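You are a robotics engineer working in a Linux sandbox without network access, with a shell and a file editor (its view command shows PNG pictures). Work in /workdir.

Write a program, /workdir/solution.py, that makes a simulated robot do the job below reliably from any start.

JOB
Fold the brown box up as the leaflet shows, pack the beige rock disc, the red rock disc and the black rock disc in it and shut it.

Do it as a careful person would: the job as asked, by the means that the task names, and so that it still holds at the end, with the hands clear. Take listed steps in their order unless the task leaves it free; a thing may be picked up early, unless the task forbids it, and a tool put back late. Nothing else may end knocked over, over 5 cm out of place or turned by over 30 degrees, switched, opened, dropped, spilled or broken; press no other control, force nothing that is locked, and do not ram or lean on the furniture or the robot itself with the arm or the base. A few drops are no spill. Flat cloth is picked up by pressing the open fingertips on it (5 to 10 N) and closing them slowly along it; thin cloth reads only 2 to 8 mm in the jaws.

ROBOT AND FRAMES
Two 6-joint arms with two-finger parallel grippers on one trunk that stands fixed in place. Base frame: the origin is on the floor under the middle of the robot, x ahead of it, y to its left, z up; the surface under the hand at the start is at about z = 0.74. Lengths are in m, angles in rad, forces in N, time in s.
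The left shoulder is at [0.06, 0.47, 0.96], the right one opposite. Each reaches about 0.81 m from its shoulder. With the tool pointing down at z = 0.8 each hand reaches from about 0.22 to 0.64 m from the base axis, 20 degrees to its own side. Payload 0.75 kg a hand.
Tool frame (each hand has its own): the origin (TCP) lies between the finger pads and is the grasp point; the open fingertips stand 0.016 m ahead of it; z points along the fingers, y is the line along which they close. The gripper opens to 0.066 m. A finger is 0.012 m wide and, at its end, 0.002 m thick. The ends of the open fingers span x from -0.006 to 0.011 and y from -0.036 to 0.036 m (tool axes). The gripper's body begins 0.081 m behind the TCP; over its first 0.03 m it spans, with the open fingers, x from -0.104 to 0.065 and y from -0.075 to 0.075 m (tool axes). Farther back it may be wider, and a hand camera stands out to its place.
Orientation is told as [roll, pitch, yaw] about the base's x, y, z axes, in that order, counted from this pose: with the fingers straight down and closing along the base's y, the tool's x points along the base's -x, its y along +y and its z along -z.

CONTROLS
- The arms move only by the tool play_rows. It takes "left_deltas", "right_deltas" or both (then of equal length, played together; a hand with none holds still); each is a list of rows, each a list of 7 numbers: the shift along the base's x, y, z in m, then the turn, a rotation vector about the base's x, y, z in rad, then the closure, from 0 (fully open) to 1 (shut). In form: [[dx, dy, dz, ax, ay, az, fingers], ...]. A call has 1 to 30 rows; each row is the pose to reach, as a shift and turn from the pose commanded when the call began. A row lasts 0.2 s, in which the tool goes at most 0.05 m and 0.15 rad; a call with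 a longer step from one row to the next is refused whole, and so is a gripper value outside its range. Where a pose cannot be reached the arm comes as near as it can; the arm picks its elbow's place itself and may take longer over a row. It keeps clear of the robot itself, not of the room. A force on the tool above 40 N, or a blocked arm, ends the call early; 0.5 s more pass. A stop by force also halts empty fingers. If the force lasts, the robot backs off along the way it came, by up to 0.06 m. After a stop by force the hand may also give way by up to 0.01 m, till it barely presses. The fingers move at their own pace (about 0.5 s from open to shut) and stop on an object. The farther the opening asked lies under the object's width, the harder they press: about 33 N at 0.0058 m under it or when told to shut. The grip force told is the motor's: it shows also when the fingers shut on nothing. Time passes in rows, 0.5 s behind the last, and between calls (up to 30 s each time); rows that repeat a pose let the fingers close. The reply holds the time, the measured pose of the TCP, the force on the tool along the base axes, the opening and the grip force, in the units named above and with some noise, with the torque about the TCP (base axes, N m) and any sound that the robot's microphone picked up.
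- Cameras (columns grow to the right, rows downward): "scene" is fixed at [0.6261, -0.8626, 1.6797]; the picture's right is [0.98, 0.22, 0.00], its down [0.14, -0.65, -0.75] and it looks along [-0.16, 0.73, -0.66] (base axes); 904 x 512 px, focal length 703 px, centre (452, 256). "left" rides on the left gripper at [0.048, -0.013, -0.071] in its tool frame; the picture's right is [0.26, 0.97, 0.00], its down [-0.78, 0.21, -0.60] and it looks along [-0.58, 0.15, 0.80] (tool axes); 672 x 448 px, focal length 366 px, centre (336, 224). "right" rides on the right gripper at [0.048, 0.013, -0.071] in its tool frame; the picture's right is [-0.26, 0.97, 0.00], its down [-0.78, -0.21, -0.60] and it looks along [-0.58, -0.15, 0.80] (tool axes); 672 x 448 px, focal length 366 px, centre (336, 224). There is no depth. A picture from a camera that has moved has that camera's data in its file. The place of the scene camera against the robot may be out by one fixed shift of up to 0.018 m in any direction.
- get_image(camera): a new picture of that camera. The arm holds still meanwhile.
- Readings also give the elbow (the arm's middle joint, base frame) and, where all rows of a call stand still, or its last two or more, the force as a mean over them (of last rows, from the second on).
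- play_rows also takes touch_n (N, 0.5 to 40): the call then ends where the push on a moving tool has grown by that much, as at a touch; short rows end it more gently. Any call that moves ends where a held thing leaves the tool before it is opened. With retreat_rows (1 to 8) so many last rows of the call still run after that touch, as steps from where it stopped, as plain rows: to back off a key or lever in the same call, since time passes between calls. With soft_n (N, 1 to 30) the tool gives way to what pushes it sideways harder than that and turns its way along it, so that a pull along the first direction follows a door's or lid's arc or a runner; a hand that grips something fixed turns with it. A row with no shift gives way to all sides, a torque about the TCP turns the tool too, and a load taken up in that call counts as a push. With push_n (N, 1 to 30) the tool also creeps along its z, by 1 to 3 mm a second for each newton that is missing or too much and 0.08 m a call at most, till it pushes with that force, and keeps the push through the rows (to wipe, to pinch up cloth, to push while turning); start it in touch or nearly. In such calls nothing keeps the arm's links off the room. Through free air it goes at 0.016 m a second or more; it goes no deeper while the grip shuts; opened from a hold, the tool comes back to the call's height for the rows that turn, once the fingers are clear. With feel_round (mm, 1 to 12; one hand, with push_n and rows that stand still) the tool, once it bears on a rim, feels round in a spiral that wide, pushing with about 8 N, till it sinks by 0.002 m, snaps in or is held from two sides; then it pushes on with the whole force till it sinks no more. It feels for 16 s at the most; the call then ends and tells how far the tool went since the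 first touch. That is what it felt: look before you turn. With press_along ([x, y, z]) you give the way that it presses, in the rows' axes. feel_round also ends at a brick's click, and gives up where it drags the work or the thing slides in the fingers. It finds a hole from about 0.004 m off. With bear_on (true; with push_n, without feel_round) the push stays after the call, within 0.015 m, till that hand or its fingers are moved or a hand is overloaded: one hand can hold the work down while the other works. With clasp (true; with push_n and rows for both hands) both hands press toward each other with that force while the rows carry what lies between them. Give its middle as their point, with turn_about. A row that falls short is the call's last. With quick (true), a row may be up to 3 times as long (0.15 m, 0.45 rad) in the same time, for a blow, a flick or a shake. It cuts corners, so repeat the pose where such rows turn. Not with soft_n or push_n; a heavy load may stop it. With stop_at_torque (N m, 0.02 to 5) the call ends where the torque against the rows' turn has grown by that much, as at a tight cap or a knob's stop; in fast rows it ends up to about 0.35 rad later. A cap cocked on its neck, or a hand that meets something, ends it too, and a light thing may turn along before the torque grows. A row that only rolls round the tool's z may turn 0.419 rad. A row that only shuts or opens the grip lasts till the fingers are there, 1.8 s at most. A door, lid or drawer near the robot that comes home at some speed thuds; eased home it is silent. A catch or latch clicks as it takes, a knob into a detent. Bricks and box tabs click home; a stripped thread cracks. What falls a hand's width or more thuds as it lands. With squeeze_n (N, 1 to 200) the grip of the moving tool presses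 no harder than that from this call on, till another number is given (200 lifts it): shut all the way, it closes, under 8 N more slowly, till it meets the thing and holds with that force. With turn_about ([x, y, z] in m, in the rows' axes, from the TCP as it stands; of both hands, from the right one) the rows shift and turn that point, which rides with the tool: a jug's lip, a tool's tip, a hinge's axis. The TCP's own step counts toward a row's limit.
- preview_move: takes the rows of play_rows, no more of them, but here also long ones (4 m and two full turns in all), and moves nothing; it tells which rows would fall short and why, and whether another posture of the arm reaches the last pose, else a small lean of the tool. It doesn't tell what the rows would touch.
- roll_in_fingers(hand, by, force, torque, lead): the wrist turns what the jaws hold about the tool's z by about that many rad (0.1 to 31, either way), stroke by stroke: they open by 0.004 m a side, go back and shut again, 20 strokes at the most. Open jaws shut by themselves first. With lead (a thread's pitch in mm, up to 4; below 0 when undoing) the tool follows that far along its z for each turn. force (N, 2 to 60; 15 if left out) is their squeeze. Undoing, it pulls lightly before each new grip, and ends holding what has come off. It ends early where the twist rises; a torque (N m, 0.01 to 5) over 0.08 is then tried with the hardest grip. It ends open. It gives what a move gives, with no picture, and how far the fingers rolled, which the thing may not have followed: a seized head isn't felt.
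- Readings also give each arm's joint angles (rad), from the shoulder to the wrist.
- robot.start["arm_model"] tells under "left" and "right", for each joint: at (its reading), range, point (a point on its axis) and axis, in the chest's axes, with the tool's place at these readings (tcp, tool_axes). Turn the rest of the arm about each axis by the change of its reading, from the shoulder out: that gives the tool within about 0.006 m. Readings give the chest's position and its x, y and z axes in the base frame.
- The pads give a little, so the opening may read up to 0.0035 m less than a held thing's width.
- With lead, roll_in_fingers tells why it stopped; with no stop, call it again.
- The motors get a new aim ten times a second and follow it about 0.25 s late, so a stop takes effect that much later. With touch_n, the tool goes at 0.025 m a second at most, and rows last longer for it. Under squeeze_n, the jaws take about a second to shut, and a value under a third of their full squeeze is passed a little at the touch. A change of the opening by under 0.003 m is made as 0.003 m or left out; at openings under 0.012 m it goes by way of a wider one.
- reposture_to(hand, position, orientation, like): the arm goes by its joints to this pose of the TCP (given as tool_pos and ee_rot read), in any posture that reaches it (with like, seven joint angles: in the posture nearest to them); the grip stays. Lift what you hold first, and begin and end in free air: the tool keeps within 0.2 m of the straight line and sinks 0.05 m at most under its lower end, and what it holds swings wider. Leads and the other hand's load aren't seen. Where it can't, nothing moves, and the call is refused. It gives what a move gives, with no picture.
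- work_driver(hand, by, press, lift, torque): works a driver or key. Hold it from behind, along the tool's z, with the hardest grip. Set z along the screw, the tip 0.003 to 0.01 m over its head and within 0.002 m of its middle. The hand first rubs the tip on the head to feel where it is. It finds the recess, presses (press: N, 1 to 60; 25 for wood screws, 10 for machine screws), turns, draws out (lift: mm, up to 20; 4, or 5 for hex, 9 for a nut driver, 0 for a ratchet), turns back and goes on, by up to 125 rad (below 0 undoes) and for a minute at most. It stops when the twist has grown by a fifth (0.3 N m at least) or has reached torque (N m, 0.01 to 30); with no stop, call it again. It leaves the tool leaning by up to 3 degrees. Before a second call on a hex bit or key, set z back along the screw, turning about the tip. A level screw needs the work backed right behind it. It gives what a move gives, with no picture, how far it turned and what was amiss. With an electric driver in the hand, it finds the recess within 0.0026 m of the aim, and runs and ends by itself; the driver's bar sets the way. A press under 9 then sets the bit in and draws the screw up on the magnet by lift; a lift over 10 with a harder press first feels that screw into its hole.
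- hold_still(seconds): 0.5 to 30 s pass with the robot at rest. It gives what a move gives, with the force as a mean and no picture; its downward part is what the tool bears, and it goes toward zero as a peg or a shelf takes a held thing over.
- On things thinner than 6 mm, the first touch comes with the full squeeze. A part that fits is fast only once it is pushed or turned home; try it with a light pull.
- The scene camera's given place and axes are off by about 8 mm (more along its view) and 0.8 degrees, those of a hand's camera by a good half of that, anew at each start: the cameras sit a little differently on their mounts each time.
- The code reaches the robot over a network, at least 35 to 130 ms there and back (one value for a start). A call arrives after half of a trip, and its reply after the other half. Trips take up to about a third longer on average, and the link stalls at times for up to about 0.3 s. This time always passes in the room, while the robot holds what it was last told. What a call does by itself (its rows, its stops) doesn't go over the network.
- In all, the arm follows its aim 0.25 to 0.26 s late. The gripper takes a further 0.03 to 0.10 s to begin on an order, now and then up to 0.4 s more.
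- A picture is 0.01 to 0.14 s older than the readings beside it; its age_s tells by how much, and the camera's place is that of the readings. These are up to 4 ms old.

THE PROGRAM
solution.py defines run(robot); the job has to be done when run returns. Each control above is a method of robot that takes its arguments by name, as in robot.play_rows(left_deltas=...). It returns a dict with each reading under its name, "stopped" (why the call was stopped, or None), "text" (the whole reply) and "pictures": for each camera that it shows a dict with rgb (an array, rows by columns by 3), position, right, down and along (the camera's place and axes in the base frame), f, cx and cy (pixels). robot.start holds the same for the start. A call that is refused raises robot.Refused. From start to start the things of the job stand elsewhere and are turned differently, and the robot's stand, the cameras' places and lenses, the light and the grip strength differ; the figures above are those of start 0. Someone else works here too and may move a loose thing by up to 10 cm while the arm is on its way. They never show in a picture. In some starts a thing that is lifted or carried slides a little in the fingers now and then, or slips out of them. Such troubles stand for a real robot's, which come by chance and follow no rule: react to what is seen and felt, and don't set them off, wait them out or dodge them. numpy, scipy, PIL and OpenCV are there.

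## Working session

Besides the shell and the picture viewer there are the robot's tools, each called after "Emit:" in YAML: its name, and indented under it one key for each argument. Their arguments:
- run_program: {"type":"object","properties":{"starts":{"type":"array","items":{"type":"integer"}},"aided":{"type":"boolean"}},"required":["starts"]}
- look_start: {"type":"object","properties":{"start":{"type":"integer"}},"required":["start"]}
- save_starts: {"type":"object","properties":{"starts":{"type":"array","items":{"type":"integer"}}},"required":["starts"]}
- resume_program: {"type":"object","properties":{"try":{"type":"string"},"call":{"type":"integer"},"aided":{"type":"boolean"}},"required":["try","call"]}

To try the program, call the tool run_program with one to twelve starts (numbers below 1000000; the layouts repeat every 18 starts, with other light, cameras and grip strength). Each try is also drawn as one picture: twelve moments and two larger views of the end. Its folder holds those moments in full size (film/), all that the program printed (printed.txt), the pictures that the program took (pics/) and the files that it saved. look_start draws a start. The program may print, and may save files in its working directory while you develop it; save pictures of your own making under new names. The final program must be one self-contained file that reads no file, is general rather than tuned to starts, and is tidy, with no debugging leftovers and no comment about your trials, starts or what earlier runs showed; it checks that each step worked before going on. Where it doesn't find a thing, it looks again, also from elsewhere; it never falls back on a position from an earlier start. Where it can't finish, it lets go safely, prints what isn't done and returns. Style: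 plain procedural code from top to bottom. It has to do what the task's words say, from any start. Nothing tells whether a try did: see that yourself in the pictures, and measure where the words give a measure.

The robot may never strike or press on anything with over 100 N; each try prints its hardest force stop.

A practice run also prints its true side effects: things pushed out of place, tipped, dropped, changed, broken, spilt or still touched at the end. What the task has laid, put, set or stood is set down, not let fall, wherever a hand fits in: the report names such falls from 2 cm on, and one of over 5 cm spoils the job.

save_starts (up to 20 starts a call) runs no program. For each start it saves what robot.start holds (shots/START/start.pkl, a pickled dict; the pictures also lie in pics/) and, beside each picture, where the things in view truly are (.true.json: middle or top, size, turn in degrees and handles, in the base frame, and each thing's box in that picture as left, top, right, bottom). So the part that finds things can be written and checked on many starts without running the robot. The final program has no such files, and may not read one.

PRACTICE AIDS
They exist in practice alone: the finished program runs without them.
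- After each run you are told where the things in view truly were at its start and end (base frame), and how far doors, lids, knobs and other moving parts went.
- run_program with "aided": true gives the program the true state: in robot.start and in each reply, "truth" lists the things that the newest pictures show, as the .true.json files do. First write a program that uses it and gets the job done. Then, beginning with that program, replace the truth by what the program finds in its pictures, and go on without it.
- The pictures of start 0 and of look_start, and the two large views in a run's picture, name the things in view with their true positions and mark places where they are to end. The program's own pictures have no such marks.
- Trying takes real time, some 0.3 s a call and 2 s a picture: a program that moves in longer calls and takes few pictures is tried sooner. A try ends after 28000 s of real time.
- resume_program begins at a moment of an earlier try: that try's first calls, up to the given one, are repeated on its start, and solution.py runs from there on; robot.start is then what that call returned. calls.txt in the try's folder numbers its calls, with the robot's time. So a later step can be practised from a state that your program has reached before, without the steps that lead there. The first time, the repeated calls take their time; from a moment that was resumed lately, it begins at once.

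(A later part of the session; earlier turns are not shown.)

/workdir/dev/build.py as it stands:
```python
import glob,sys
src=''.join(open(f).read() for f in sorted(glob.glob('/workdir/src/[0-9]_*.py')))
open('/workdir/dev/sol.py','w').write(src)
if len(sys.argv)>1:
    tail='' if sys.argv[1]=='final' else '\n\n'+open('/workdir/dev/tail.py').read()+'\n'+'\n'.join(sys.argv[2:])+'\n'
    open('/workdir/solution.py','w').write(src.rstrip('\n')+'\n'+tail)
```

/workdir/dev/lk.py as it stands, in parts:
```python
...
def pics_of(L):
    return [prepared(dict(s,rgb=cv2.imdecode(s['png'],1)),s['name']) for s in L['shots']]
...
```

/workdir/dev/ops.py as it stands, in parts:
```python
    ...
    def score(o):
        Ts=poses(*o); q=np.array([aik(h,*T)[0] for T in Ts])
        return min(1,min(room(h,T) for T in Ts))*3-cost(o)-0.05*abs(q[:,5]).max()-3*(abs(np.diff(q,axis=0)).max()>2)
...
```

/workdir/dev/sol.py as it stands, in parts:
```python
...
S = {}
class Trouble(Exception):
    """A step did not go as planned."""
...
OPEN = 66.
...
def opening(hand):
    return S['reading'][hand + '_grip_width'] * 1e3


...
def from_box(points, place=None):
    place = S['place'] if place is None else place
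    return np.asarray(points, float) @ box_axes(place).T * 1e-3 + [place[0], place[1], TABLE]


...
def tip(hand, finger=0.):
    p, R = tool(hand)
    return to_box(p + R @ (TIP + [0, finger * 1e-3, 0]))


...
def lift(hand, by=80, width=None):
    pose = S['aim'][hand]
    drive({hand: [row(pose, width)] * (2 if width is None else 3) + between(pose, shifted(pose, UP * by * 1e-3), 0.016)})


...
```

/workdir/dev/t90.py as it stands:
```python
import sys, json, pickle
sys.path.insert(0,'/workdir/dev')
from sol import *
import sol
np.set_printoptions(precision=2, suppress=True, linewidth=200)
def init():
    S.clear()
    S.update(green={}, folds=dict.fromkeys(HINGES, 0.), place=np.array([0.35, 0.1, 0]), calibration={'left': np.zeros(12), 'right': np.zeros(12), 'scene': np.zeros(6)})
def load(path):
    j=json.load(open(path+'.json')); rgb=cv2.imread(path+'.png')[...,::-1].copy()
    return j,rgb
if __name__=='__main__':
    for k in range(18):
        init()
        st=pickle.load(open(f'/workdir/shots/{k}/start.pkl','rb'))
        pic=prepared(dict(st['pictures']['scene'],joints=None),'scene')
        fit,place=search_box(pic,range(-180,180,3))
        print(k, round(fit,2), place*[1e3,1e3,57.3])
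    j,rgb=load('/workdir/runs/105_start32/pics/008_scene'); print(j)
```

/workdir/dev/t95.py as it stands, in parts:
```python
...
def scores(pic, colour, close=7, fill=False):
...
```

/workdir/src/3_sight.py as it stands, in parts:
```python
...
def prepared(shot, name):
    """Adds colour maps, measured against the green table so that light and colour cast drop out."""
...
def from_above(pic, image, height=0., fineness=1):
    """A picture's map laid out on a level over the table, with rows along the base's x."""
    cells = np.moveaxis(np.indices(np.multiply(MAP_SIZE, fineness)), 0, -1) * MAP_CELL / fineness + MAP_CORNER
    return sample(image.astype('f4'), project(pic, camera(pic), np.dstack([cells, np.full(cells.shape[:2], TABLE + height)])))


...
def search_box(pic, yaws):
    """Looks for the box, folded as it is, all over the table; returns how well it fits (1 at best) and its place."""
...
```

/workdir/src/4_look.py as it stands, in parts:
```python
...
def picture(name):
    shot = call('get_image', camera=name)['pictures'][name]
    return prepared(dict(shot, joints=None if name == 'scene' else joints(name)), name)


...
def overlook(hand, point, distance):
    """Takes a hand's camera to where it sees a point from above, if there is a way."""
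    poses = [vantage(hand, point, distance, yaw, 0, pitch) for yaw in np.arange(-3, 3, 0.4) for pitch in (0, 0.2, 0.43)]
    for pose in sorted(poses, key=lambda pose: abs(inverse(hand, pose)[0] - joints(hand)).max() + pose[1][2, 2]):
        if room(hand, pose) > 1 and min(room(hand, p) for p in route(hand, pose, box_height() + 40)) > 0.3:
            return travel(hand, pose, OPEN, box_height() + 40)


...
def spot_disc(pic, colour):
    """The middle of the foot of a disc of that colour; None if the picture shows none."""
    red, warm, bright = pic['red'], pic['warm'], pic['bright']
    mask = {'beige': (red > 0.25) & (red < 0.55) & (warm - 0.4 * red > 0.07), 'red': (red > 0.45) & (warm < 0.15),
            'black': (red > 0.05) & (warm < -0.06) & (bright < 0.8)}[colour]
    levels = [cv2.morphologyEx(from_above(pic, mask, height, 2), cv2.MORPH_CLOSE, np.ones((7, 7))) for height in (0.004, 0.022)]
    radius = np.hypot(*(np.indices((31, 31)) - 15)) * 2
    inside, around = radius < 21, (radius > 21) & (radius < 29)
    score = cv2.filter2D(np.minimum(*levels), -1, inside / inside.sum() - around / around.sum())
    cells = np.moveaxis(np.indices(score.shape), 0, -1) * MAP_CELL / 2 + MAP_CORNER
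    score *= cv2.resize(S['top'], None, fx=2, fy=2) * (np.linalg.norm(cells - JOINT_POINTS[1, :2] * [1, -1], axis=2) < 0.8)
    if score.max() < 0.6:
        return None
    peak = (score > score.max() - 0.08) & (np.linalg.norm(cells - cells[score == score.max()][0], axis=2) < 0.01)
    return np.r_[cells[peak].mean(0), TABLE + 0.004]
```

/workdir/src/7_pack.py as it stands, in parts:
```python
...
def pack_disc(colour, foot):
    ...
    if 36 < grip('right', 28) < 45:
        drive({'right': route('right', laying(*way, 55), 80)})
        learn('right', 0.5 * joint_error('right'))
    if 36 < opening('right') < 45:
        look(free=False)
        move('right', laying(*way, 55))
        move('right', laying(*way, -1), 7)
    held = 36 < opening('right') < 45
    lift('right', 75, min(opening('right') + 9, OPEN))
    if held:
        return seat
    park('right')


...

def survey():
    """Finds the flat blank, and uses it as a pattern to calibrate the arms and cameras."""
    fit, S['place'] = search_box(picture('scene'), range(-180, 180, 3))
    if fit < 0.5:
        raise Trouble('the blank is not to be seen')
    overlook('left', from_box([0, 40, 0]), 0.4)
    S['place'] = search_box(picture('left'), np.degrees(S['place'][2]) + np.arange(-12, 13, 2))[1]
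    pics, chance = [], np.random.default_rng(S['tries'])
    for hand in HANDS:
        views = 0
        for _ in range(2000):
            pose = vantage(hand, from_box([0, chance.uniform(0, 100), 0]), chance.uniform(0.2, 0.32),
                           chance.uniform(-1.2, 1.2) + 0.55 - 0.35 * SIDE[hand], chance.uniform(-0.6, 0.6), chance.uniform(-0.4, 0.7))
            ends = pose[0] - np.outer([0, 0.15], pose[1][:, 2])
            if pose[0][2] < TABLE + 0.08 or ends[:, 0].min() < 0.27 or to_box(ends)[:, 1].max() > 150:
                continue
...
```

```bash
cd /workdir && grep -h -A22 "pack()" runs/105_start{18,26,21}/printed.txt | cut -c1-170; cd dev; cat > t96.py <<'EOF'
from t95 import *
import glob,re
for run in sys.argv[1:]:
    txt=open(f'/workdir/runs/{run}/printed.txt').read()
    m=re.search(r'(\d+) t=\d+ pack\(\)',txt); m2=re.search(r'(\d+) t=\d+ shut\(\)',txt)
    st=pickle.load(open(f'/workdir/runs/{run}/states.pkl','rb')); S.clear(); S.update(st[int(m.group(1))])
    S['calibration']={'left': np.zeros(12), 'right': np.zeros(12), 'scene': np.zeros(6)}
    for f in sorted(glob.glob(f'/workdir/runs/{run}/pics/*_right.png')+glob.glob(f'/workdir/runs/{run}/pics/*_scene.png')):
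        n=int(f.split('/')[-1].split('_')[0])
        if not int(m.group(1))<n<=int(m2.group(1))+1: continue
        j,rgb=load(f[:-4]); c=f[:-4].split('_')[-1]
        pic=prepared(dict(j,rgb=rgb,joints=np.array([.9,.4,1.2,0,1.5,.9])),c)
        out=[]
        for col in ('beige','red','black'):
            for close in (7,11):
                sc,cells=scores(pic,col,close); sc=sc*cv2.resize(S['top'], None, fx=2, fy=2)
                out.append('%s%d %.2f %s'%(col,close,sc.max(),(cells[sc==sc.max()][0]*1e3).round() if close==11 else ''))
        print(run,n,c,' '.join(out))
EOF
python3 t96.py 105_start18 105_start26 105_start21
```

```text
386 t=793 pack()
      spot beige scene (array([451., -68., 744.]), array([191.6, -86.6,   4. ]), array([-4., -0.]))
387 t=793 pack_disc('beige', [0.451, -0.068, 0.744])
      spot beige right (array([451.3, -67.8, 744. ]), array([191.8, -86.3,   4. ]), array([-3.7,  0.2]))
      grip right 40.5 [ 0.3 -0.6 -0.1]
    395 look moved [-0.1  0.2 -0.1] err [-2.9  1.  -0.2]  cpu 0.4
      spot red scene (array([ 493., -136.,  744.]), array([ 259.4, -129.2,    4. ]), array([-3.,  0.]))
399 t=810 pack_disc('red', [0.493, -0.136, 0.744])
      spot red right (array([ 491., -137.,  744.]), array([ 258.1, -131. ,    4. ]), array([-5., -1.]))
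      grip right 40.5 [-0.1 -0.3 -0.3]
    407 look moved [-0.2  0.3 -0.1] err [-2.7  1.2 -0.3]  cpu 0.4
      spot black scene (array([ 534. , -205.4,  744. ]), array([ 327.4, -173.1,    4. ]), array([-4. , -1.4]))
411 t=828 pack_disc('black', [0.534, -0.205, 0.744])
      spot black right (array([ 533., -205.,  744.]), array([ 326.4, -173.1,    4. ]), array([-5., -1.]))
      grip right 40.6 [-0.  -0.6 -0.7]
    419 look moved [-0.2  0.  -0.1] err [-3.   1.2 -0.4]  cpu 0.4
      spot beige scene None
      spot red scene None
      spot black scene None
    425 look moved [ 3.4 -0.   0.4] err [-2.8  1.2 -0.2]  cpu 0.4
425 t=845 shut()
445 t=896 overlook('left', [0.319, 0.094, 0.74], np.float64(0.2571622292937703))
    448 look moved [2.7 5.  1.3] err [-2.7  1.2 -0.1] lid 96(-4), back 87, flap 83(-11), right back ear 89 cpu 7.0 [0.98, 0.71, 0.93, 0.94, 0.98]
--
412 t=822 pack()
      spot beige scene (array([ 563.7, -164.3,  744. ]), array([ 335.4, -122.2,    4. ]), array([-2.3,  0.7]))
413 t=822 pack_disc('beige', [0.564, -0.164, 0.744])
      spot beige right (array([ 563., -163.,  744.]), array([ 334.2, -121.4,    4. ]), array([-3.,  2.]))
      grip right 40.5 [ 0.7 -0.2 -1.6]
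    421 look moved [-0.2  0.2 -0.1] err [-3.3  0.5  0.4]  cpu 0.4
      spot red scene (array([ 510.9, -104. ,  744. ]), array([261.9, -90.7,   4. ]), array([-2.1,  1. ]))
425 t=841 pack_disc('red', [0.511, -0.104, 0.744])
      spot red right (array([ 509., -103.,  744.]), array([259.8, -90.6,   4. ]), array([-4.,  2.]))
      grip right 40.6 [-0.3 -2.1 -1.7]
      >> 431 play_rows stopped in row 5 (right hand): the held thing left the tool; the commanded pose is now the measured one []
Trouble while packing the discs: a pose is out of the right arm's reach
433 t=856 withdraw()
    445 look moved [ 0.2 -0.1  0. ] err [-3.2  0.4  0.4]  cpu 0.4
445 t=870 pack()
      spot red scene (array([ 515.7, -101.1,  744. ]), array([264.8, -86.1,   4. ]), array([-2.3,  1.9]))
446 t=870 pack_disc('red', [0.516, -0.101, 0.744])
      spot red right (array([ 515., -101.,  744.]), array([264.1, -86.4,   4. ]), array([-3.,  2.]))
      grip right 40.6 [-2.1 -1.2 -2.4]
    454 look moved [ 0.   0.1 -0. ] err [-3.1  0.5  0.4]  cpu 0.4
      spot black scene (array([458.2, -44.7, 744. ]), array([188.4, -60.6,   4. ]), array([-1.8,  0.3]))
458 t=887 pack_disc('black', [0.458, -0.045, 0.744])
      spot black right (array([455., -43., 744.]), array([184.8, -60.5,   4. ]), array([-5.,  2.]))
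      grip right 40.5 [-2.8  0.3 -2.5]
    466 look moved [-0.3 -0.1 -0. ] err [-3.4  0.6  0.4]  cpu 0.4
      spot beige scene None
      spot red scene None
      spot black scene None
    472 look moved [-1.   1.2 -0. ] err [-3.3  0.6  0.4]  cpu 0.4
472 t=904 shut()
492 t=955 overlook('left', [0.314, 0.094, 0.74], np.float64(0.2571622292937703))
    495 look moved [3.  3.  1.7] err [-3.5  0.6  0.7] lid 96(-5), back 87, flap 84(-5), right back ear 89(-6) cpu 8.5 [0.98, 0.74, 0.95, 0.97, 0.98]
The box is folded, packed and shut.
END calls 496 t 969.4
--
365 t=775 pack()
      spot beige scene (array([ 444.8, -183.2,  744. ]), array([ 235.2, -192.6,    4. ]), array([1.8, 2.8]))
366 t=775 pack_disc('beige', [0.445, -0.183, 0.744])
      spot beige right (array([ 441.4, -184. ,  744. ]), array([ 232.5, -194.8,    4. ]), array([-1.6,  2. ]))
      grip right 40.3 [ 0.7 -1.3 -2.5]
    374 look moved [-0.1  0.1 -0.1] err [-2.7  1.1  0.8]  cpu 0.4
      spot red scene (array([ 514., -222.,  744.]), array([ 314.6, -197.4,    4. ]), array([2., 3.]))
378 t=794 pack_disc('red', [0.514, -0.222, 0.744])
      spot red right (array([ 511.4, -223.1,  744. ]), array([ 312.8, -199.6,    4. ]), array([-0.6,  1.9]))
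      grip right 40.3 [ 2.1 -0.6 -0.3]
    386 look moved [ 0.  -0.1  0.1] err [-2.7  1.   1. ]  cpu 0.4
      spot black scene (array([ 585., -260.,  744.]), array([ 394.7, -201.6,    4. ]), array([3., 5.]))
390 t=813 pack_disc('black', [0.585, -0.26, 0.744])
      spot black right (array([ 581.3, -262.2,  744. ]), array([ 392.2, -205.2,    4. ]), array([-0.7,  2.8]))
      grip right 40.7 [ 0.5 -1.1 -1.4]
    398 look moved [-0.1  0.  -0.1] err [-2.8  1.   0.9]  cpu 0.4
      spot beige scene None
      spot red scene None
      spot black scene (array([322.2, 105.1, 744. ]), array([ 0.3, 14.6,  4. ]), array([1.2, 2.1]))
    404 look moved [ 1.5 -0.   0.3] err [-2.7  1.4  0.8]  cpu 0.4
404 t=833 shut()
424 t=885 overlook('left', [0.317, 0.092, 0.74], np.float64(0.2571622292937703))
    427 look moved [2.8 2.6 1.4] err [-2.5  1.4  0.8] lid 95(-3), back 87, flap 85, right back ear 89(-6) cpu 8.1 [0.98, 0.68, 0.85, 0.94, 0.98]
105_start18 402 scene beige7 0.70  beige11 0.70 [482. -40.] red7 0.83  red11 0.83 [ 524. -110.] black7 0.85  black11 0.86 [ 566. -180.]
105_start18 407 scene beige7 0.70  beige11 0.71 [482. -40.] red7 0.83  red11 0.83 [ 524. -110.] black7 0.86  black11 0.87 [ 566. -180.]
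105_start18 415 scene beige7 0.68  beige11 0.69 [482. -40.] red7 0.83  red11 0.83 [ 524. -110.] black7 0.86  black11 0.87 [ 566. -180.]
105_start18 419 scene beige7 0.71  beige11 0.71 [482. -40.] red7 0.83  red11 0.83 [ 524. -110.] black7 0.86  black11 0.88 [ 566. -180.]
105_start18 421 scene beige7 0.68  beige11 0.68 [482. -40.] red7 0.83  red11 0.83 [ 524. -110.] black7 0.87  black11 0.88 [ 566. -180.]
105_start18 423 right beige7 0.92  beige11 0.92 [458. -58.] red7 0.84  red11 0.84 [ 504. -128.] black7 0.41  black11 0.48 [776. -40.]
105_start26 427 scene beige7 0.71  beige11 0.71 [ 556. -168.] red7 0.73  red11 0.79 [ 502. -108.] black7 0.79  black11 0.81 [450. -52.]
105_start26 433 scene beige7 0.71  beige11 0.71 [ 556. -168.] red7 0.73  red11 0.79 [ 502. -108.] black7 0.79  black11 0.81 [450. -52.]
105_start26 443 scene beige7 0.71  beige11 0.71 [ 556. -168.] red7 0.73  red11 0.79 [ 502. -108.] black7 0.79  black11 0.82 [452. -52.]
105_start26 447 scene beige7 0.72  beige11 0.72 [ 556. -168.] red7 0.73  red11 0.80 [ 502. -108.] black7 0.80  black11 0.82 [452. -52.]
105_start26 449 scene beige7 0.72  beige11 0.71 [ 556. -168.] red7 0.74  red11 0.80 [ 502. -108.] black7 0.80  black11 0.83 [452. -52.]
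105_start26 451 right beige7 0.87  beige11 0.87 [ 568. -168.] red7 0.02  red11 0.02 [ 516. -110.] black7 0.25  black11 0.27 [766. 198.]
105_start26 456 scene beige7 0.58  beige11 0.58 [238. 188.] red7 0.73  red11 0.80 [ 502. -108.] black7 0.79  black11 0.81 [450. -52.]
105_start26 461 scene beige7 0.66  beige11 0.65 [274. 122.] red7 0.73  red11 0.80 [ 502. -108.] black7 0.79  black11 0.81 [450. -52.]
105_start26 463 right beige7 0.00  beige11 0.00 [   0. -500.] red7 0.90  red11 0.90 [ 516. -106.] black7 0.45  black11 0.46 [470. -48.]
105_start21 367 scene beige7 0.85  beige11 0.85 [ 428. -174.] red7 0.89  red11 0.90 [ 498. -214.] black7 0.87  black11 0.90 [ 568. -256.]
105_start21 383 scene beige7 0.85  beige11 0.85 [ 428. -174.] red7 0.89  red11 0.90 [ 498. -214.] black7 0.86  black11 0.89 [ 568. -256.]
105_start21 390 scene beige7 0.85  beige11 0.85 [ 428. -174.] red7 0.90  red11 0.91 [ 498. -214.] black7 0.86  black11 0.89 [ 568. -256.]
105_start21 397 scene beige7 0.84  beige11 0.84 [ 428. -174.] red7 0.90  red11 0.90 [ 498. -214.] black7 0.85  black11 0.88 [ 568. -256.]
105_start21 401 scene beige7 0.84  beige11 0.84 [ 428. -174.] red7 0.91  red11 0.91 [ 498. -214.] black7 0.85  black11 0.88 [ 568. -256.]
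105_start21 403 scene beige7 0.84  beige11 0.84 [ 428. -174.] red7 0.91  red11 0.91 [ 498. -214.] black7 0.86  black11 0.89 [ 568. -256.]
105_start21 405 right beige7 0.92  beige11 0.92 [ 444. -186.] red7 0.52  red11 0.52 [ 512. -228.] black7 0.47  black11 0.48 [648. 270.]
```

```bash
cd /workdir && python3 - <<'EOF'
p='src/4_look.py'; s=open(p).read()
s=s.replace("""    levels = [cv2.morphologyEx(from_above(pic, mask, height, 2), cv2.MORPH_CLOSE, np.ones((7, 7))) for height in (0.004, 0.022)]
""","""    lettering = cv2.getStructuringElement(cv2.MORPH_ELLIPSE, (11, 11))
    levels = [cv2.morphologyEx(from_above(pic, mask, height, 2), cv2.MORPH_CLOSE, lettering) for height in (0.004, 0.022)]
""")
s=s.replace("    if score.max() < 0.6:\n","    if score.max() < (0.5 if colour == 'beige' else 0.6):\n")
open(p,'w').write(s)
p='src/7_pack.py'; s=open(p).read()
s=s.replace("    lift('right', 75, min(opening('right') + 9, OPEN))\n","    lift('right', max(75 - tip('right')[2], 0), min(opening('right') + 9, OPEN))\n")
s=s.replace('''def survey():
    """Finds the flat blank, and uses it as a pattern to calibrate the arms and cameras."""
    fit, S['place'] = search_box(picture('scene'), range(-180, 180, 3))
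    if fit < 0.5:
        raise Trouble('the blank is not to be seen')
    overlook('left', from_box([0, 40, 0]), 0.4)
    S['place'] = search_box(picture('left'), np.degrees(S['place'][2]) + np.arange(-12, 13, 2))[1]
''','''def find_blank():
    """Looks for the flat blank with the scene camera, then with the left hand's: there first, then over the table."""
    first = search_box(picture('scene'), range(-180, 180, 3))[1]
    for S['place'] in first, *np.array([(0.35, 0.15, 0), (0.5, 0.3, 0), (0.45, -0.05, 0)]):
        overlook('left', from_box([0, 40, 0]), 0.4)
        fit, S['place'] = search_box(picture('left'), range(-180, 180, 2))
        if fit > 0.6:
            return
    raise Trouble('the blank is not to be seen')


def survey():
    """Finds the flat blank, and uses it as a pattern to calibrate the arms and cameras."""
    find_blank()
''')
open(p,'w').write(s)
EOF
python3 dev/build.py; cd dev; cat > t97.py <<'EOF'
from lk import *
import t90
for f in sorted(glob.glob('/workdir/runs/*/looks.pkl')):
    try: Ls=pickle.load(open(f,'rb'))
    except Exception as e: continue
    for L in Ls:
        if L['by']=='calibrate' and L['shots'] and len(L['shots'])>3:
            t90.init(); pics=pics_of(dict(shots=L['shots'][:2])); 
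            if pics[1]['name']!='left': continue
            fit,S['place']=search_box(pics[0],range(-180,180,3)); t=time.process_time()
            f2,pl=search_box(pics[1],range(-180,180,2)); t=time.process_time()-t
            f3,_=search_box(pics[1],np.degrees(pl[2])+180+np.arange(-20,21,2))
            f4,_=search_box(pics[0],np.degrees(pl[2])+180+np.arange(-20,21,2))
            print(f.split('/')[-2],'scene %.2f flip %.2f left %.2f flip %.2f cpu %.1f'%(fit,f4,f2,f3,t),(pl-S['place'])*[1e3,1e3,57.3])
EOF
python3 t97.py
```

```text
080_start17 scene 0.87 flip 0.74 left 0.70 flip 0.51 cpu 1.5 [ -4. -16.   0.]
082_start0 scene 0.81 flip 0.70 left 0.58 flip 0.42 cpu 1.5 [ 16. -12.   1.]
082_start9 scene 0.70 flip 0.63 left 0.54 flip 0.42 cpu 1.6 [ 16. -32.   0.]
089_start19 scene 0.60 flip 0.57 left 0.39 flip 0.38 cpu 1.5 [ 36. -92.   3.]
089_start19 scene 0.60 flip 0.57 left 0.39 flip 0.38 cpu 1.6 [ 36. -92.   3.]
089_start19 scene 0.60 flip 0.57 left 0.39 flip 0.38 cpu 1.5 [ 36. -92.   3.]
089_start19 scene 0.60 flip 0.57 left 0.39 flip 0.38 cpu 1.4 [ 36. -92.   3.]
089_start22 scene 0.84 flip 0.72 left 0.55 flip 0.41 cpu 1.5 [ 8. -4. -1.]
089_start24 scene 0.78 flip 0.71 left 0.52 flip 0.37 cpu 1.5 [-20.  -4.   2.]
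090_start19 scene 0.60 flip 0.57 left 0.59 flip 0.55 cpu 1.6 [ 24. -80.  -1.]
090_start22 scene 0.84 flip 0.72 left 0.72 flip 0.61 cpu 1.6 [ 12. -12.   1.]
090_start24 scene 0.78 flip 0.71 left 0.66 flip 0.64 cpu 1.5 [-48.  12.   2.]
105_start18 scene 0.70 flip 0.67 left 0.68 flip 0.59 cpu 1.5 [-36. -40.   1.]
105_start21 scene 0.88 flip 0.75 left 0.77 flip 0.64 cpu 1.5 [ 28. -24.  -2.]
105_start26 scene 0.86 flip 0.79 left 0.64 flip 0.57 cpu 1.6 [24.  0. -3.]
```

```bash
cd /workdir && python3 - <<'EOF'
p='src/7_pack.py'; s=open(p).read()
a=s.index("def find_blank():"); b=s.index("def survey():")
s=s[:a]+'''def find_blank():
    """Looks for the flat blank with the scene camera, then with the left hand's: there first, then over the table.

    Its outline is nearly the same both ways round; its front is the end that lies toward the robot.
    """
    yaws = range(-134, 46, 2)
    for S['place'] in search_box(picture('scene'), yaws)[1], *np.array([(0.35, 0.15, 0), (0.5, 0.3, 0), (0.45, -0.05, 0)]):
        overlook('left', from_box([0, 40, 0]), 0.4)
        fit, S['place'] = search_box(picture('left'), yaws)
        if fit > 0.45:
            return
    raise Trouble('the blank is not to be seen')


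'''+s[b:]
open(p,'w').write(s)
EOF
python3 dev/build.py dev
```

```text
(no output)
```

Emit:
run_program:
  starts: [32,141,109]
  aided: true

```text
start 32: the program ran to its end; ended at 756 s after 355 calls; force stops 0; side effects: disc box front is still touched; picture: runs/109_start32/film.png
truly, at the start (base frame, m): brown box middle [0.313, 0.075, 0.741], turned -62.0 degrees; rock disc middle [0.487, -0.065, 0.753], turned -168.0 degrees; brown box inside top [0.314, 0.076, 0.743], turned -62.0 degrees; rock disc middle [0.524, -0.136, 0.753], turned -153.0 degrees; rock disc middle [0.56, -0.207, 0.753], turned -138.0 degrees; brown box back wall middle [0.386, 0.114, 0.741], turned to -0.0 degrees (shut 90.0, open 0.0); brown box left side middle [0.257, 0.179, 0.741], turned to 0.0 degrees (shut 90.0, open 0.0); brown box left back ear middle [0.33, 0.218, 0.741], turned to 0.0 degrees (shut 90.0, open 0.0); brown box right front ear middle [0.294, -0.069, 0.741], turned to -0.0 degrees (shut 90.0, open 0.0); brown box lid middle [0.455, 0.151, 0.741], turned to -0.0 degrees (shut 90.0, open 0.0); brown box front wall middle [0.24, 0.036, 0.741], turned to -0.0 degrees (shut 90.0, open 0.0); brown box left lid wing middle [0.407, 0.248, 0.741], turned to 0.0 degrees (shut 90.0, open 0.0); disc tray middle [0.524, -0.136, 0.744], turned -153.0 degrees; brown box right side middle [0.369, -0.029, 0.741], turned to 0.0 degrees (shut 90.0, open 0.0); brown box left front ear middle [0.182, 0.139, 0.741], turned to -0.0 degrees (shut 90.0, open 0.0); brown box wall top middle [0.218, 0.024, 0.741], turned to -0.0 degrees (shut 90.0, open 0.0)
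truly, at the end (base frame, m): brown box middle [0.286, -0.015, 0.767], turned -27.0 degrees; rock disc middle [0.487, -0.065, 0.753], turned -168.0 degrees; rock disc middle [0.524, -0.136, 0.753], turned -153.0 degrees; rock disc middle [0.56, -0.207, 0.753], turned -138.0 degrees; brown box lid flap middle [0.375, 0.159, 0.837], turned to 1.2 degrees (shut 90.0, open 0.0); brown box left lid wing middle [0.265, 0.145, 0.801], turned to 90.5 degrees (shut 90.0, open 0.0); brown box lid middle [0.35, 0.11, 0.788], turned to 29.7 degrees (shut 90.0, open 0.0); disc box leaflet middle [0.656, 0.424, 0.873], turned -52.0 degrees; brown box wall top middle [0.27, -0.046, 0.831], turned to 92.9 degrees (shut 90.0, open 0.0); brown box front wall middle [0.265, -0.056, 0.813], turned to 89.3 degrees (shut 90.0, open 0.0); brown box right lid wing middle [0.447, 0.062, 0.79], turned to 0.3 degrees (shut 90.0, open 0.0); brown box left back ear middle [0.251, 0.073, 0.761], turned to 89.3 degrees (shut 90.0, open 0.0); brown box right side middle [0.376, -0.051, 0.787], turned to 90.9 degrees (shut 90.0, open 0.0); brown box back wall middle [0.321, 0.054, 0.746], turned to 36.8 degrees (shut 90.0, open 0.0); disc tray middle [0.524, -0.136, 0.744], turned -153.0 degrees; brown box left side middle [0.205, 0.037, 0.787], turned to 91.5 degrees (shut 90.0, open 0.0)
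truly, parts that move: brown box back wall turns from 90 (shut) to 0 (open) degrees: -0 at the start, -0.2 to 85 on the way, 36.8 at the end; brown box left side turns from 90 (shut) to 0 (open) degrees: 0 at the start, 0 to 153.5 on the way, 91.5 at the end; brown box left back ear turns from 90 (shut) to 0 (open) degrees: 0 at the start, -48.1 to 152.1 on the way, 89.3 at the end; brown box right front ear turns from 90 (shut) to 0 (open) degrees: -0 at the start, -54.6 to 144.5 on the way, 89.6 at the end; brown box lid turns from 90 (shut) to 0 (open) degrees: -0 at the start, -0 to 60.9 on the way, 29.7 at the end; brown box front wall turns from 90 (shut) to 0 (open) degrees: -0 at the start, -1.8 to 90.9 on the way, 89.3 at the end; brown box left lid wing turns from 90 (shut) to 0 (open) degrees: 0 at the start, -0.8 to 165 on the way, 90.5 at the end; brown box right side turns from 90 (shut) to 0 (open) degrees: 0 at the start, 0 to 155.9 on the way, 90.9 at the end
,)
      grip left 2.0 [-0.6  0.1 -0.7]
    228 look moved [1.8 2.1 0.1] err [-0.   1.3 -0.2]  cpu 0.5
    239 look moved [-2.7  2.6 -0.3] err [-0.9  3.7 -0.3] inner 2, top 2, front 2, left 91 cpu 0.4
239 t=480 hold('left', (-10, 24), [(-80, 25)], 34, 14)
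    248 look moved [ 1.4 -1.6  0.3] err [ 0.4  1.5 -0.4] left back ear 88, left front ear 87(-3), front 29 cpu 0.9
248 t=501 roll_front()
253 t=525 click_front()
      >> 257 play_rows None ['heard: click, click']
    262 look moved [0.3 1.8 0.3] err [ 0.7  2.4 -0. ] top 83(+7), inner 96(-6), front 89, right 92, left front ear 90 cpu 0.4
    268 look moved [-0.2 -0.5 -0. ] err [0.7 2.3 0.2] top 94(-4), inner 85(+5) cpu 0.4
268 t=553 fold_back()
269 t=553 take_front()
      grip right 8.4 [ 0.2 -0.6  0.1]
275 t=562 raise_lid()
      grip left 2.0 [-0.7  0.  -2.5]
    295 look moved [ 0.9 -1.2  0.5] err [-0.6  1.8 -0.3] right back ear 87(-3), left wing 67, back 44, lid 29 cpu 1.4
295 t=611 tuck_wing('left', 168)
      >> 300 play_rows stopped in row 20 (left hand): the held thing left the tool; the commanded pose is now the measured one []
    303 look moved [ 4.1 -0.8 -2.2] err [-0.4  1.3 -0.3] left wing 91, back 42 cpu 0.7
    306 look moved [ 0.5  1.6 -0. ] err [ 0.1  1.4 -0.1]  cpu 0.4
    308 look moved [-0.   0.1 -0. ] err [ 0.1  1.6 -0.1]  cpu 0.4
308 t=631 fold_lid()
312 t=638 carry([0.315, 0.095, -26.002],)
      grip left 0.0 [-0.5  0.  -0.7]
Trouble while folding the wings and the flap: the side wall is not in the jaws
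317 t=646 withdraw()
324 t=656 overlook('left', [0.37, 0.14, 0.74], np.float64(0.3572407828749812))
    330 look moved [0. 0. 0.] err [45.3 78.6 -0. ] back 37(+6) cpu 23.1 [0.4, 0.31, 0.28, 0.25, 0.28, 0.18, 0.29, 0.4, 0.34]
Trouble while folding the wings and the flap: the box cannot be made out
330 t=679 withdraw()
335 t=689 overlook('left', [0.37, 0.14, 0.74], np.float64(0.3572407828749812))
    341 look moved [0. 0. 0.] err [45.1 78.6  0.1]  cpu 24.2 [0.28, 0.36, 0.42, 0.26, 0.25, 0.14, 0.42, 0.45, 0.37]
Trouble while folding the wings and the flap: the box cannot be made out
341 t=712 withdraw()
346 t=723 overlook('left', [0.37, 0.14, 0.74], np.float64(0.3572407828749812))
    352 look moved [0. 0. 0.] err [44.9 78.8 -0.2]  cpu 23.2 [0.43, 0.43, 0.42, 0.26, 0.27, 0.15, 0.38, 0.41, 0.3]
Trouble while folding the wings and the flap: the box cannot be made out
352 t=745 withdraw()
Not done: folding the wings and the flap, packing the discs, shutting the box
END calls 355 t 756.3

start 141: the program ran to its end; ended at 913 s after 467 calls; force stops 1, the hardest at 51 N; side effects: none; picture: runs/109_start141/film.png
truly, at the start (base frame, m): brown box middle [0.329, 0.18, 0.741], turned -47.0 degrees; rock disc middle [0.538, -0.204, 0.753], turned 10.0 degrees; brown box inside top [0.33, 0.181, 0.743], turned -47.0 degrees; rock disc middle [0.503, -0.132, 0.753], turned 25.0 degrees; rock disc middle [0.469, -0.059, 0.753], turned 40.0 degrees; brown box front wall middle [0.268, 0.123, 0.741], turned to -0.0 degrees (shut 90.0, open 0.0); brown box wall top middle [0.25, 0.106, 0.741], turned to -0.0 degrees (shut 90.0, open 0.0); brown box inner wall middle [0.232, 0.089, 0.741], turned to 0.0 degrees (shut 90.0, open 0.0); brown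 box back wall middle [0.389, 0.238, 0.741], turned to -0.0 degrees (shut 90.0, open 0.0); brown box left side middle [0.247, 0.266, 0.741], turned to 0.0 degrees (shut 90.0, open 0.0); brown box left front ear middle [0.186, 0.207, 0.741], turned to -0.0 degrees (shut 90.0, open 0.0); brown box right side middle [0.41, 0.095, 0.741], turned to 0.0 degrees (shut 90.0, open 0.0); brown box right front ear middle [0.348, 0.036, 0.741], turned to -0.0 degrees (shut 90.0, open 0.0); brown box left back ear middle [0.308, 0.323, 0.741], turned to 0.0 degrees (shut 90.0, open 0.0); brown box right back ear middle [0.47, 0.152, 0.741], turned to 0.0 degrees (shut 90.0, open 0.0); brown box lid middle [0.446, 0.291, 0.741], turned to -0.0 degrees (shut 90.0, open 0.0)
truly, at the end (base frame, m): brown box middle [0.319, 0.104, 0.741], turned -24.0 degrees; brown box inside top [0.319, 0.106, 0.743], turned -24.0 degrees; brown box back wall middle [0.344, 0.161, 0.763], turned to 87.3 degrees (shut 90.0, open 0.0); brown box lid middle [0.322, 0.111, 0.782], turned to 95.7 degrees (shut 90.0, open 0.0); brown box left side middle [0.231, 0.144, 0.763], turned to 90.6 degrees (shut 90.0, open 0.0); disc box leaflet middle [0.675, 0.469, 0.873], turned -35.0 degrees; brown box wall top middle [0.295, 0.051, 0.784], turned to 93.8 degrees (shut 90.0, open 0.0); brown box right lid wing middle [0.405, 0.071, 0.766], turned to 89.4 degrees (shut 90.0, open 0.0); brown box left front ear middle [0.232, 0.079, 0.763], turned to 89.6 degrees (shut 90.0, open 0.0); disc tray middle [0.505, -0.13, 0.744], turned 25.0 degrees; brown box right side middle [0.407, 0.065, 0.763], turned to 89.8 degrees (shut 90.0, open 0.0); brown box lid flap middle [0.298, 0.058, 0.761], turned to 83.8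 degrees (shut 90.0, open 0.0); brown box inner wall middle [0.296, 0.054, 0.763], turned to 85.3 degrees (shut 90.0, open 0.0); brown box front wall middle [0.293, 0.048, 0.763], turned to 89.3 degrees (shut 90.0, open 0.0)
truly, parts that move: brown box front wall turns from 90 (shut) to 0 (open) degrees: -0 at the start, -1.9 to 90.7 on the way, 89.3 at the end; brown box wall top turns from 90 (shut) to 0 (open) degrees: -0 at the start, -0.2 to 98.1 on the way, 93.8 at the end; brown box inner wall turns from 90 (shut) to 0 (open) degrees: 0 at the start, 0 to 108.5 on the way, 85.3 at the end; brown box back wall turns from 90 (shut) to 0 (open) degrees: -0 at the start, -0.6 to 87.9 on the way, 87.3 at the end; brown box left side turns from 90 (shut) to 0 (open) degrees: 0 at the start, 0 to 152.7 on the way, 90.6 at the end; brown box left front ear turns from 90 (shut) to 0 (open) degrees: -0 at the start, -45.2 to 148.6 on the way, 89.6 at the end; brown box right side turns from 90 (shut) to 0 (open) degrees: 0 at the start, 0 to 153.2 on the way, 89.8 at the end; brown box right front ear turns from 90 (shut) to 0 (open) degrees: -0 at the start, -45.6 to 143.8 on the way, 89.5 at the end
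5, 0.095, -26.002],)
      grip left 1.8 [ 0.6  1.7 -1.7]
    364 look moved [ 0.1 -1.8 -0.3] err [ 1.9 -3.  -0.1]  cpu 0.4
366 t=722 hold('right', (30, 4), [(112, 31)], 64, 20)
371 t=731 take_wing('right',)
      grip left 1.8 [-2.5 -1.5 -2.3]
    383 look moved [-0.1 -1.2  0.3] err [ 1.8 -3.4  0.1] back 43, right wing 61, lid 26 cpu 3.4 [0.86, 0.86, 0.85]
383 t=753 tuck_wing('right', 168)
    391 look moved [-0.1 -0.2  0. ] err [ 2.1 -3.3  0. ] back 38, right wing 91, lid 29 cpu 0.6
391 t=772 roll_flap(130,)
      grip left 1.8 [ 0.6 -0.5 -0.4]
    401 look moved [-0.4 -0.3  0.1] err [ 1.6 -3.2  0.2] flap 62, back 18, lid 23 cpu 1.2
    405 look moved [ 0.8 -0.2  0.2] err [ 2.  -3.1  0.4]  cpu 0.4
405 t=797 pack()
      spot beige scene (array([ 539.4, -207.8,  744. ]), array([ 331.7, -172.3,    4. ]), array([ 1.4, -3.8]))
406 t=797 pack_disc('beige', [0.539, -0.208, 0.744])
      spot beige right (array([ 539., -207.,  744.]), array([ 331. , -171.8,    4. ]), array([ 1., -3.]))
      grip right 40.7 [ 1.  -1.6 -0.2]
    414 look moved [-0.2  0.2 -0.1] err [ 1.8 -2.9  0.3]  cpu 0.4
      spot red scene (array([ 504.3, -134.2,  744. ]), array([ 268.6, -120.9,    4. ]), array([ 1.3, -2.3]))
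418 t=815 pack_disc('red', [0.504, -0.134, 0.744])
      spot red right (array([ 505., -135.,  744.]), array([ 269.6, -121.3,    4. ]), array([ 2., -3.]))
      grip right 40.3 [ 1.   3.9 10. ]
    426 look moved [ 0.2 -0.   0.1] err [ 2.  -3.2  0.4]  cpu 0.4
      spot black scene (array([488.3, -92.2, 744. ]), array([235.6, -90.5,   4. ]), array([ 2.3, -5.2]))
430 t=831 pack_disc('black', [0.488, -0.092, 0.744])
      spot black right (array([487., -91., 744.]), array([233.9, -90. ,   4. ]), array([ 1., -4.]))
      grip right 40.3 [-1.3 -1.5 -2.4]
    438 look moved [1.1 2.1 0.1] err [ 1.7 -3.1  0.4]  cpu 0.4
      spot beige scene (array([274.8, 137.9, 744. ]), array([-56.6,  22. ,   4. ]), array([-1.2, -3.1]))
      spot red scene (array([370.,  89., 744.]), array([50.4, 19.1,  4. ]), array([ 1., -4.]))
      spot black scene (array([322.7, 107.9, 744. ]), array([-0.4, 15.7,  4. ]), array([ 1.7, -4.1]))
    444 look moved [ 0.9  0.3 -0.1] err [ 1.7 -3.   0.1]  cpu 0.4
444 t=847 shut()
463 t=896 overlook('left', [0.317, 0.094, 0.74], np.float64(0.2571622292937703))
    466 look moved [3.1 7.1 1.6] err [ 1.3 -3.3  0.1] lid 96(-5), back 87, flap 84(+3), left front ear 90 cpu 10.7 [0.98, 0.72, 0.72, 0.95, 0.98]
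The box is folded, packed and shut.
END calls 467 t 912.9

start 109: the program ran to its end; ended at 942 s after 457 calls; force stops 0; side effects: none; picture: runs/109_start109/film.png
truly, at the start (base frame, m): brown box middle [0.372, 0.075, 0.741], turned -69.0 degrees; rock disc middle [0.603, -0.215, 0.753], turned 17.0 degrees; brown box inside top [0.374, 0.075, 0.743], turned -69.0 degrees; rock disc middle [0.561, -0.148, 0.753], turned 32.0 degrees; rock disc middle [0.518, -0.08, 0.753], turned 47.0 degrees; brown box front wall middle [0.295, 0.044, 0.741], turned to -0.0 degrees (shut 90.0, open 0.0); brown box wall top middle [0.272, 0.035, 0.741], turned to -0.0 degrees (shut 90.0, open 0.0); brown box left front ear middle [0.25, 0.153, 0.741], turned to -0.0 degrees (shut 90.0, open 0.0); brown box inner wall middle [0.249, 0.026, 0.741], turned to -0.0 degrees (shut 90.0, open 0.0); brown box right front ear middle [0.336, -0.066, 0.741], turned to -0.0 degrees (shut 90.0, open 0.0); brown box left side middle [0.329, 0.185, 0.741], turned to 0.0 degrees (shut 90.0, open 0.0); brown box right side middle [0.416, -0.035, 0.741], turned to 0.0 degrees (shut 90.0, open 0.0); brown box back wall middle [0.45, 0.105, 0.741], turned to -0.0 degrees (shut 90.0, open 0.0); brown box left back ear middle [0.406, 0.214, 0.741], turned to 0.0 degrees (shut 90.0, open 0.0); disc tray middle [0.561, -0.148, 0.744], turned 32.0 degrees; brown box right back ear middle [0.492, -0.005, 0.741], turned to 0.0 degrees (shut 90.0, open 0.0)
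truly, at the end (base frame, m): brown box middle [0.318, 0.094, 0.741], turned -24.0 degrees; brown box inside top [0.318, 0.096, 0.743], turned -24.0 degrees; brown box back wall middle [0.343, 0.151, 0.763], turned to 87.2 degrees (shut 90.0, open 0.0); brown box left lid wing middle [0.236, 0.137, 0.766], turned to 90.2 degrees (shut 90.0, open 0.0); brown box lid middle [0.32, 0.1, 0.782], turned to 95.3 degrees (shut 90.0, open 0.0); brown box left side middle [0.23, 0.134, 0.763], turned to 89.9 degrees (shut 90.0, open 0.0); brown box wall top middle [0.293, 0.041, 0.784], turned to 93.1 degrees (shut 90.0, open 0.0); brown box right lid wing middle [0.404, 0.061, 0.766], turned to 89.1 degrees (shut 90.0, open 0.0); brown box left front ear middle [0.23, 0.07, 0.763], turned to 89.5 degrees (shut 90.0, open 0.0); brown box lid flap middle [0.297, 0.048, 0.762], turned to 84.2 degrees (shut 90.0, open 0.0); brown box right side middle [0.405, 0.054, 0.763], turned to 89.7 degrees (shut 90.0, open 0.0); brown box inner wall middle [0.295, 0.044, 0.763], turned to 86.0 degrees (shut 90.0, open 0.0); brown box front wall middle [0.292, 0.038, 0.763], turned to 89.3 degrees (shut 90.0, open 0.0)
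truly, parts that move: brown box front wall turns from 90 (shut) to 0 (open) degrees: -0 at the start, -1.9 to 91 on the way, 89.3 at the end; brown box wall top turns from 90 (shut) to 0 (open) degrees: -0 at the start, -0.2 to 98.7 on the way, 93.1 at the end; brown box left front ear turns from 90 (shut) to 0 (open) degrees: -0 at the start, -59.9 to 148.9 on the way, 89.5 at the end; brown box inner wall turns from 90 (shut) to 0 (open) degrees: -0 at the start, -0 to 109.2 on the way, 86 at the end; brown box right front ear turns from 90 (shut) to 0 (open) degrees: -0 at the start, -60.8 to 144.8 on the way, 89.6 at the end; brown box left side turns from 90 (shut) to 0 (open) degrees: 0 at the start, 0 to 156.9 on the way, 89.9 at the end; brown box right side turns from 90 (shut) to 0 (open) degrees: 0 at the start, 0 to 157.9 on the way, 89.7 at the end; brown box back wall turns from 90 (shut) to 0 (open) degrees: -0 at the start, -0.4 to 90.6 on the way, 87.2 at the end
k_wing('right', 168)
    370 look moved [-0.2 -0.1  0.5] err [2.  2.4 0.3] right 90, right wing 90 cpu 0.6
370 t=775 roll_flap(130,)
      grip left 2.0 [-1.9 -0.1 -2.3]
    378 look moved [-0.5 -0.4  0. ] err [1.6 2.5 0.2] flap 61, back 19 cpu 1.2
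    382 look moved [0.4 0.3 0.1] err [1.8 2.6 0.2]  cpu 0.4
382 t=800 pack()
      spot beige scene (array([ 605.7, -212.3,  744. ]), array([ 392.9, -148.9,    4. ]), array([2.7, 2.7]))
383 t=800 pack_disc('beige', [0.606, -0.212, 0.744])
      spot beige right (array([ 607., -211.,  744.]), array([ 393.6, -147.2,    4. ]), array([4., 4.]))
      grip right 40.3 [0.5 0.3 0.7]
    391 look moved [-0.1 -0.   0. ] err [1.8 2.6 0.2]  cpu 0.4
      spot red scene (array([ 563.3, -144.2,  744. ]), array([ 325.4, -105.7,    4. ]), array([2.3, 3.8]))
395 t=820 pack_disc('red', [0.563, -0.144, 0.744])
      spot red right (array([ 564., -143.,  744.]), array([ 325.5, -104.3,    4. ]), array([3., 5.]))
      grip right 40.7 [-0.9 -0.4 -1.4]
      >> 401 play_rows stopped in row 5 (right hand): the held thing left the tool; the commanded pose is now the measured one []
      spot red scene (array([ 565., -143.,  744.]), array([ 326.4, -103.9,    4. ]), array([3., 4.]))
407 t=840 pack_disc('red', [0.565, -0.143, 0.744])
      spot red right (array([ 565.7, -142.3,  744. ]), array([ 326.7, -103. ,    4. ]), array([3.7, 4.7]))
      grip right 40.5 [-1.6  1.4  2. ]
    415 look moved [ 0.6  1.6 -0.1] err [1.7 2.8 0.2]  cpu 0.4
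      spot black scene (array([520.6, -77.7, 744. ]), array([258.6, -65.1,   4. ]), array([2.6, 2.3]))
419 t=858 pack_disc('black', [0.521, -0.078, 0.744])
      spot black right (array([521., -75., 744.]), array([257.8, -62.5,   4. ]), array([3., 5.]))
      grip right 40.3 [3.3 1.3 3. ]
    427 look moved [-0.1 -0.1 -0.1] err [1.7 2.7 0.2]  cpu 0.4
      spot beige scene (array([272.2, 133.8, 744. ]), array([-56.6,  18.6,   4. ]), array([-2.8,  2.8]))
      spot red scene (array([369.2,  92.5, 744. ]), array([48.6, 23.3,  4. ]), array([1.2, 2.5]))
      spot black scene (array([317.8, 101.1, 744. ]), array([-1.4,  8.9,  4. ]), array([2.8, 2.1]))
    433 look moved [0.6 0.7 0.2] err [1.9 2.9 0.2]  cpu 0.4
433 t=874 shut()
453 t=926 overlook('left', [0.316, 0.093, 0.74], np.float64(0.2571622292937703))
    456 look moved [3.3 3.6 1.4] err [1.6 2.9 0.5] lid 95(-4), back 87, flap 84(+3), right back ear 89(-4) cpu 9.9 [0.98, 0.73, 0.87, 0.89, 0.98]
The box is folded, packed and shut.
END calls 457 t 942.2
```

```bash
cd /workdir; sed -n '/^295/,$p' runs/109_start32/printed.txt | cut -c1-200; sed -n '300,330p' runs/109_start32/calls.txt | cut -c1-200; ls runs/109_start32/pics | grep png | tail -30 | tr '\n' ' '; ls runs/109_start32/film
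```

```text
295 t=611 tuck_wing('left', 168)
      >> 300 play_rows stopped in row 20 (left hand): the held thing left the tool; the commanded pose is now the measured one []
    303 look moved [ 4.1 -0.8 -2.2] err [-0.4  1.3 -0.3] left wing 91, back 42 cpu 0.7
    306 look moved [ 0.5  1.6 -0. ] err [ 0.1  1.4 -0.1]  cpu 0.4
    308 look moved [-0.   0.1 -0. ] err [ 0.1  1.6 -0.1]  cpu 0.4
308 t=631 fold_lid()
312 t=638 carry([0.315, 0.095, -26.002],)
      grip left 0.0 [-0.5  0.  -0.7]
Trouble while folding the wings and the flap: the side wall is not in the jaws
317 t=646 withdraw()
324 t=656 overlook('left', [0.37, 0.14, 0.74], np.float64(0.3572407828749812))
    330 look moved [0. 0. 0.] err [45.3 78.6 -0. ] back 37(+6) cpu 23.1 [0.4, 0.31, 0.28, 0.25, 0.28, 0.18, 0.29, 0.4, 0.34]
Trouble while folding the wings and the flap: the box cannot be made out
330 t=679 withdraw()
335 t=689 overlook('left', [0.37, 0.14, 0.74], np.float64(0.3572407828749812))
    341 look moved [0. 0. 0.] err [45.1 78.6  0.1]  cpu 24.2 [0.28, 0.36, 0.42, 0.26, 0.25, 0.14, 0.42, 0.45, 0.37]
Trouble while folding the wings and the flap: the box cannot be made out
341 t=712 withdraw()
346 t=723 overlook('left', [0.37, 0.14, 0.74], np.float64(0.3572407828749812))
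    352 look moved [0. 0. 0.] err [44.9 78.8 -0.2]  cpu 23.2 [0.43, 0.43, 0.42, 0.26, 0.27, 0.15, 0.38, 0.41, 0.3]
Trouble while folding the wings and the flap: the box cannot be made out
352 t=745 withdraw()
Not done: folding the wings and the flap, packing the discs, shutting the box
END calls 355 t 756.3
300 624.1 s play_rows
301 627.6 s play_rows
302 627.7 s get_image
303 627.8 s get_image
304 630.6 s play_rows
305 630.7 s get_image
306 630.8 s get_image
307 631.2 s get_image
308 631.3 s get_image
309 631.8 s get_image
310 633.8 s play_rows
311 634.5 s reposture_to
312 637.7 s play_rows
313 638.8 s play_rows
314 639.5 s reposture_to
315 643.1 s play_rows
316 644.6 s play_rows
317 646.2 s play_rows
318 647.3 s hold_still
319 648.4 s play_rows
320 649.6 s play_rows
321 651.4 s play_rows
322 655.5 s play_rows
323 655.6 s get_image
324 655.7 s get_image
325 665.2 s play_rows
326 665.3 s get_image
327 665.4 s get_image
328 678.8 s play_rows
329 678.8 s get_image
330 678.9 s get_image
298_scene.png 299_left.png 300_scene.png 326_scene.png 327_left.png 334_scene.png 335_left.png 337_scene.png 338_left.png 339_scene.png 340_left.png 341_scene.png 355_scene.png 356_left.png 358_scene.png 359_left.png 361_scene.png 362_left.png 366_scene.png 367_left.png 369_scene.png 370_left.png 372_scene.png 373_left.png 377_scene.png 378_left.png 380_scene.png 381_left.png 383_scene.png 384_left.png 00_0s.png
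01_74s.png
02_127s.png
03_223s.png
04_326s.png
05_399s.png
06_501s.png
07_611s.png
08_656s.png
09_689s.png
10_723s.png
11_756s.png
```

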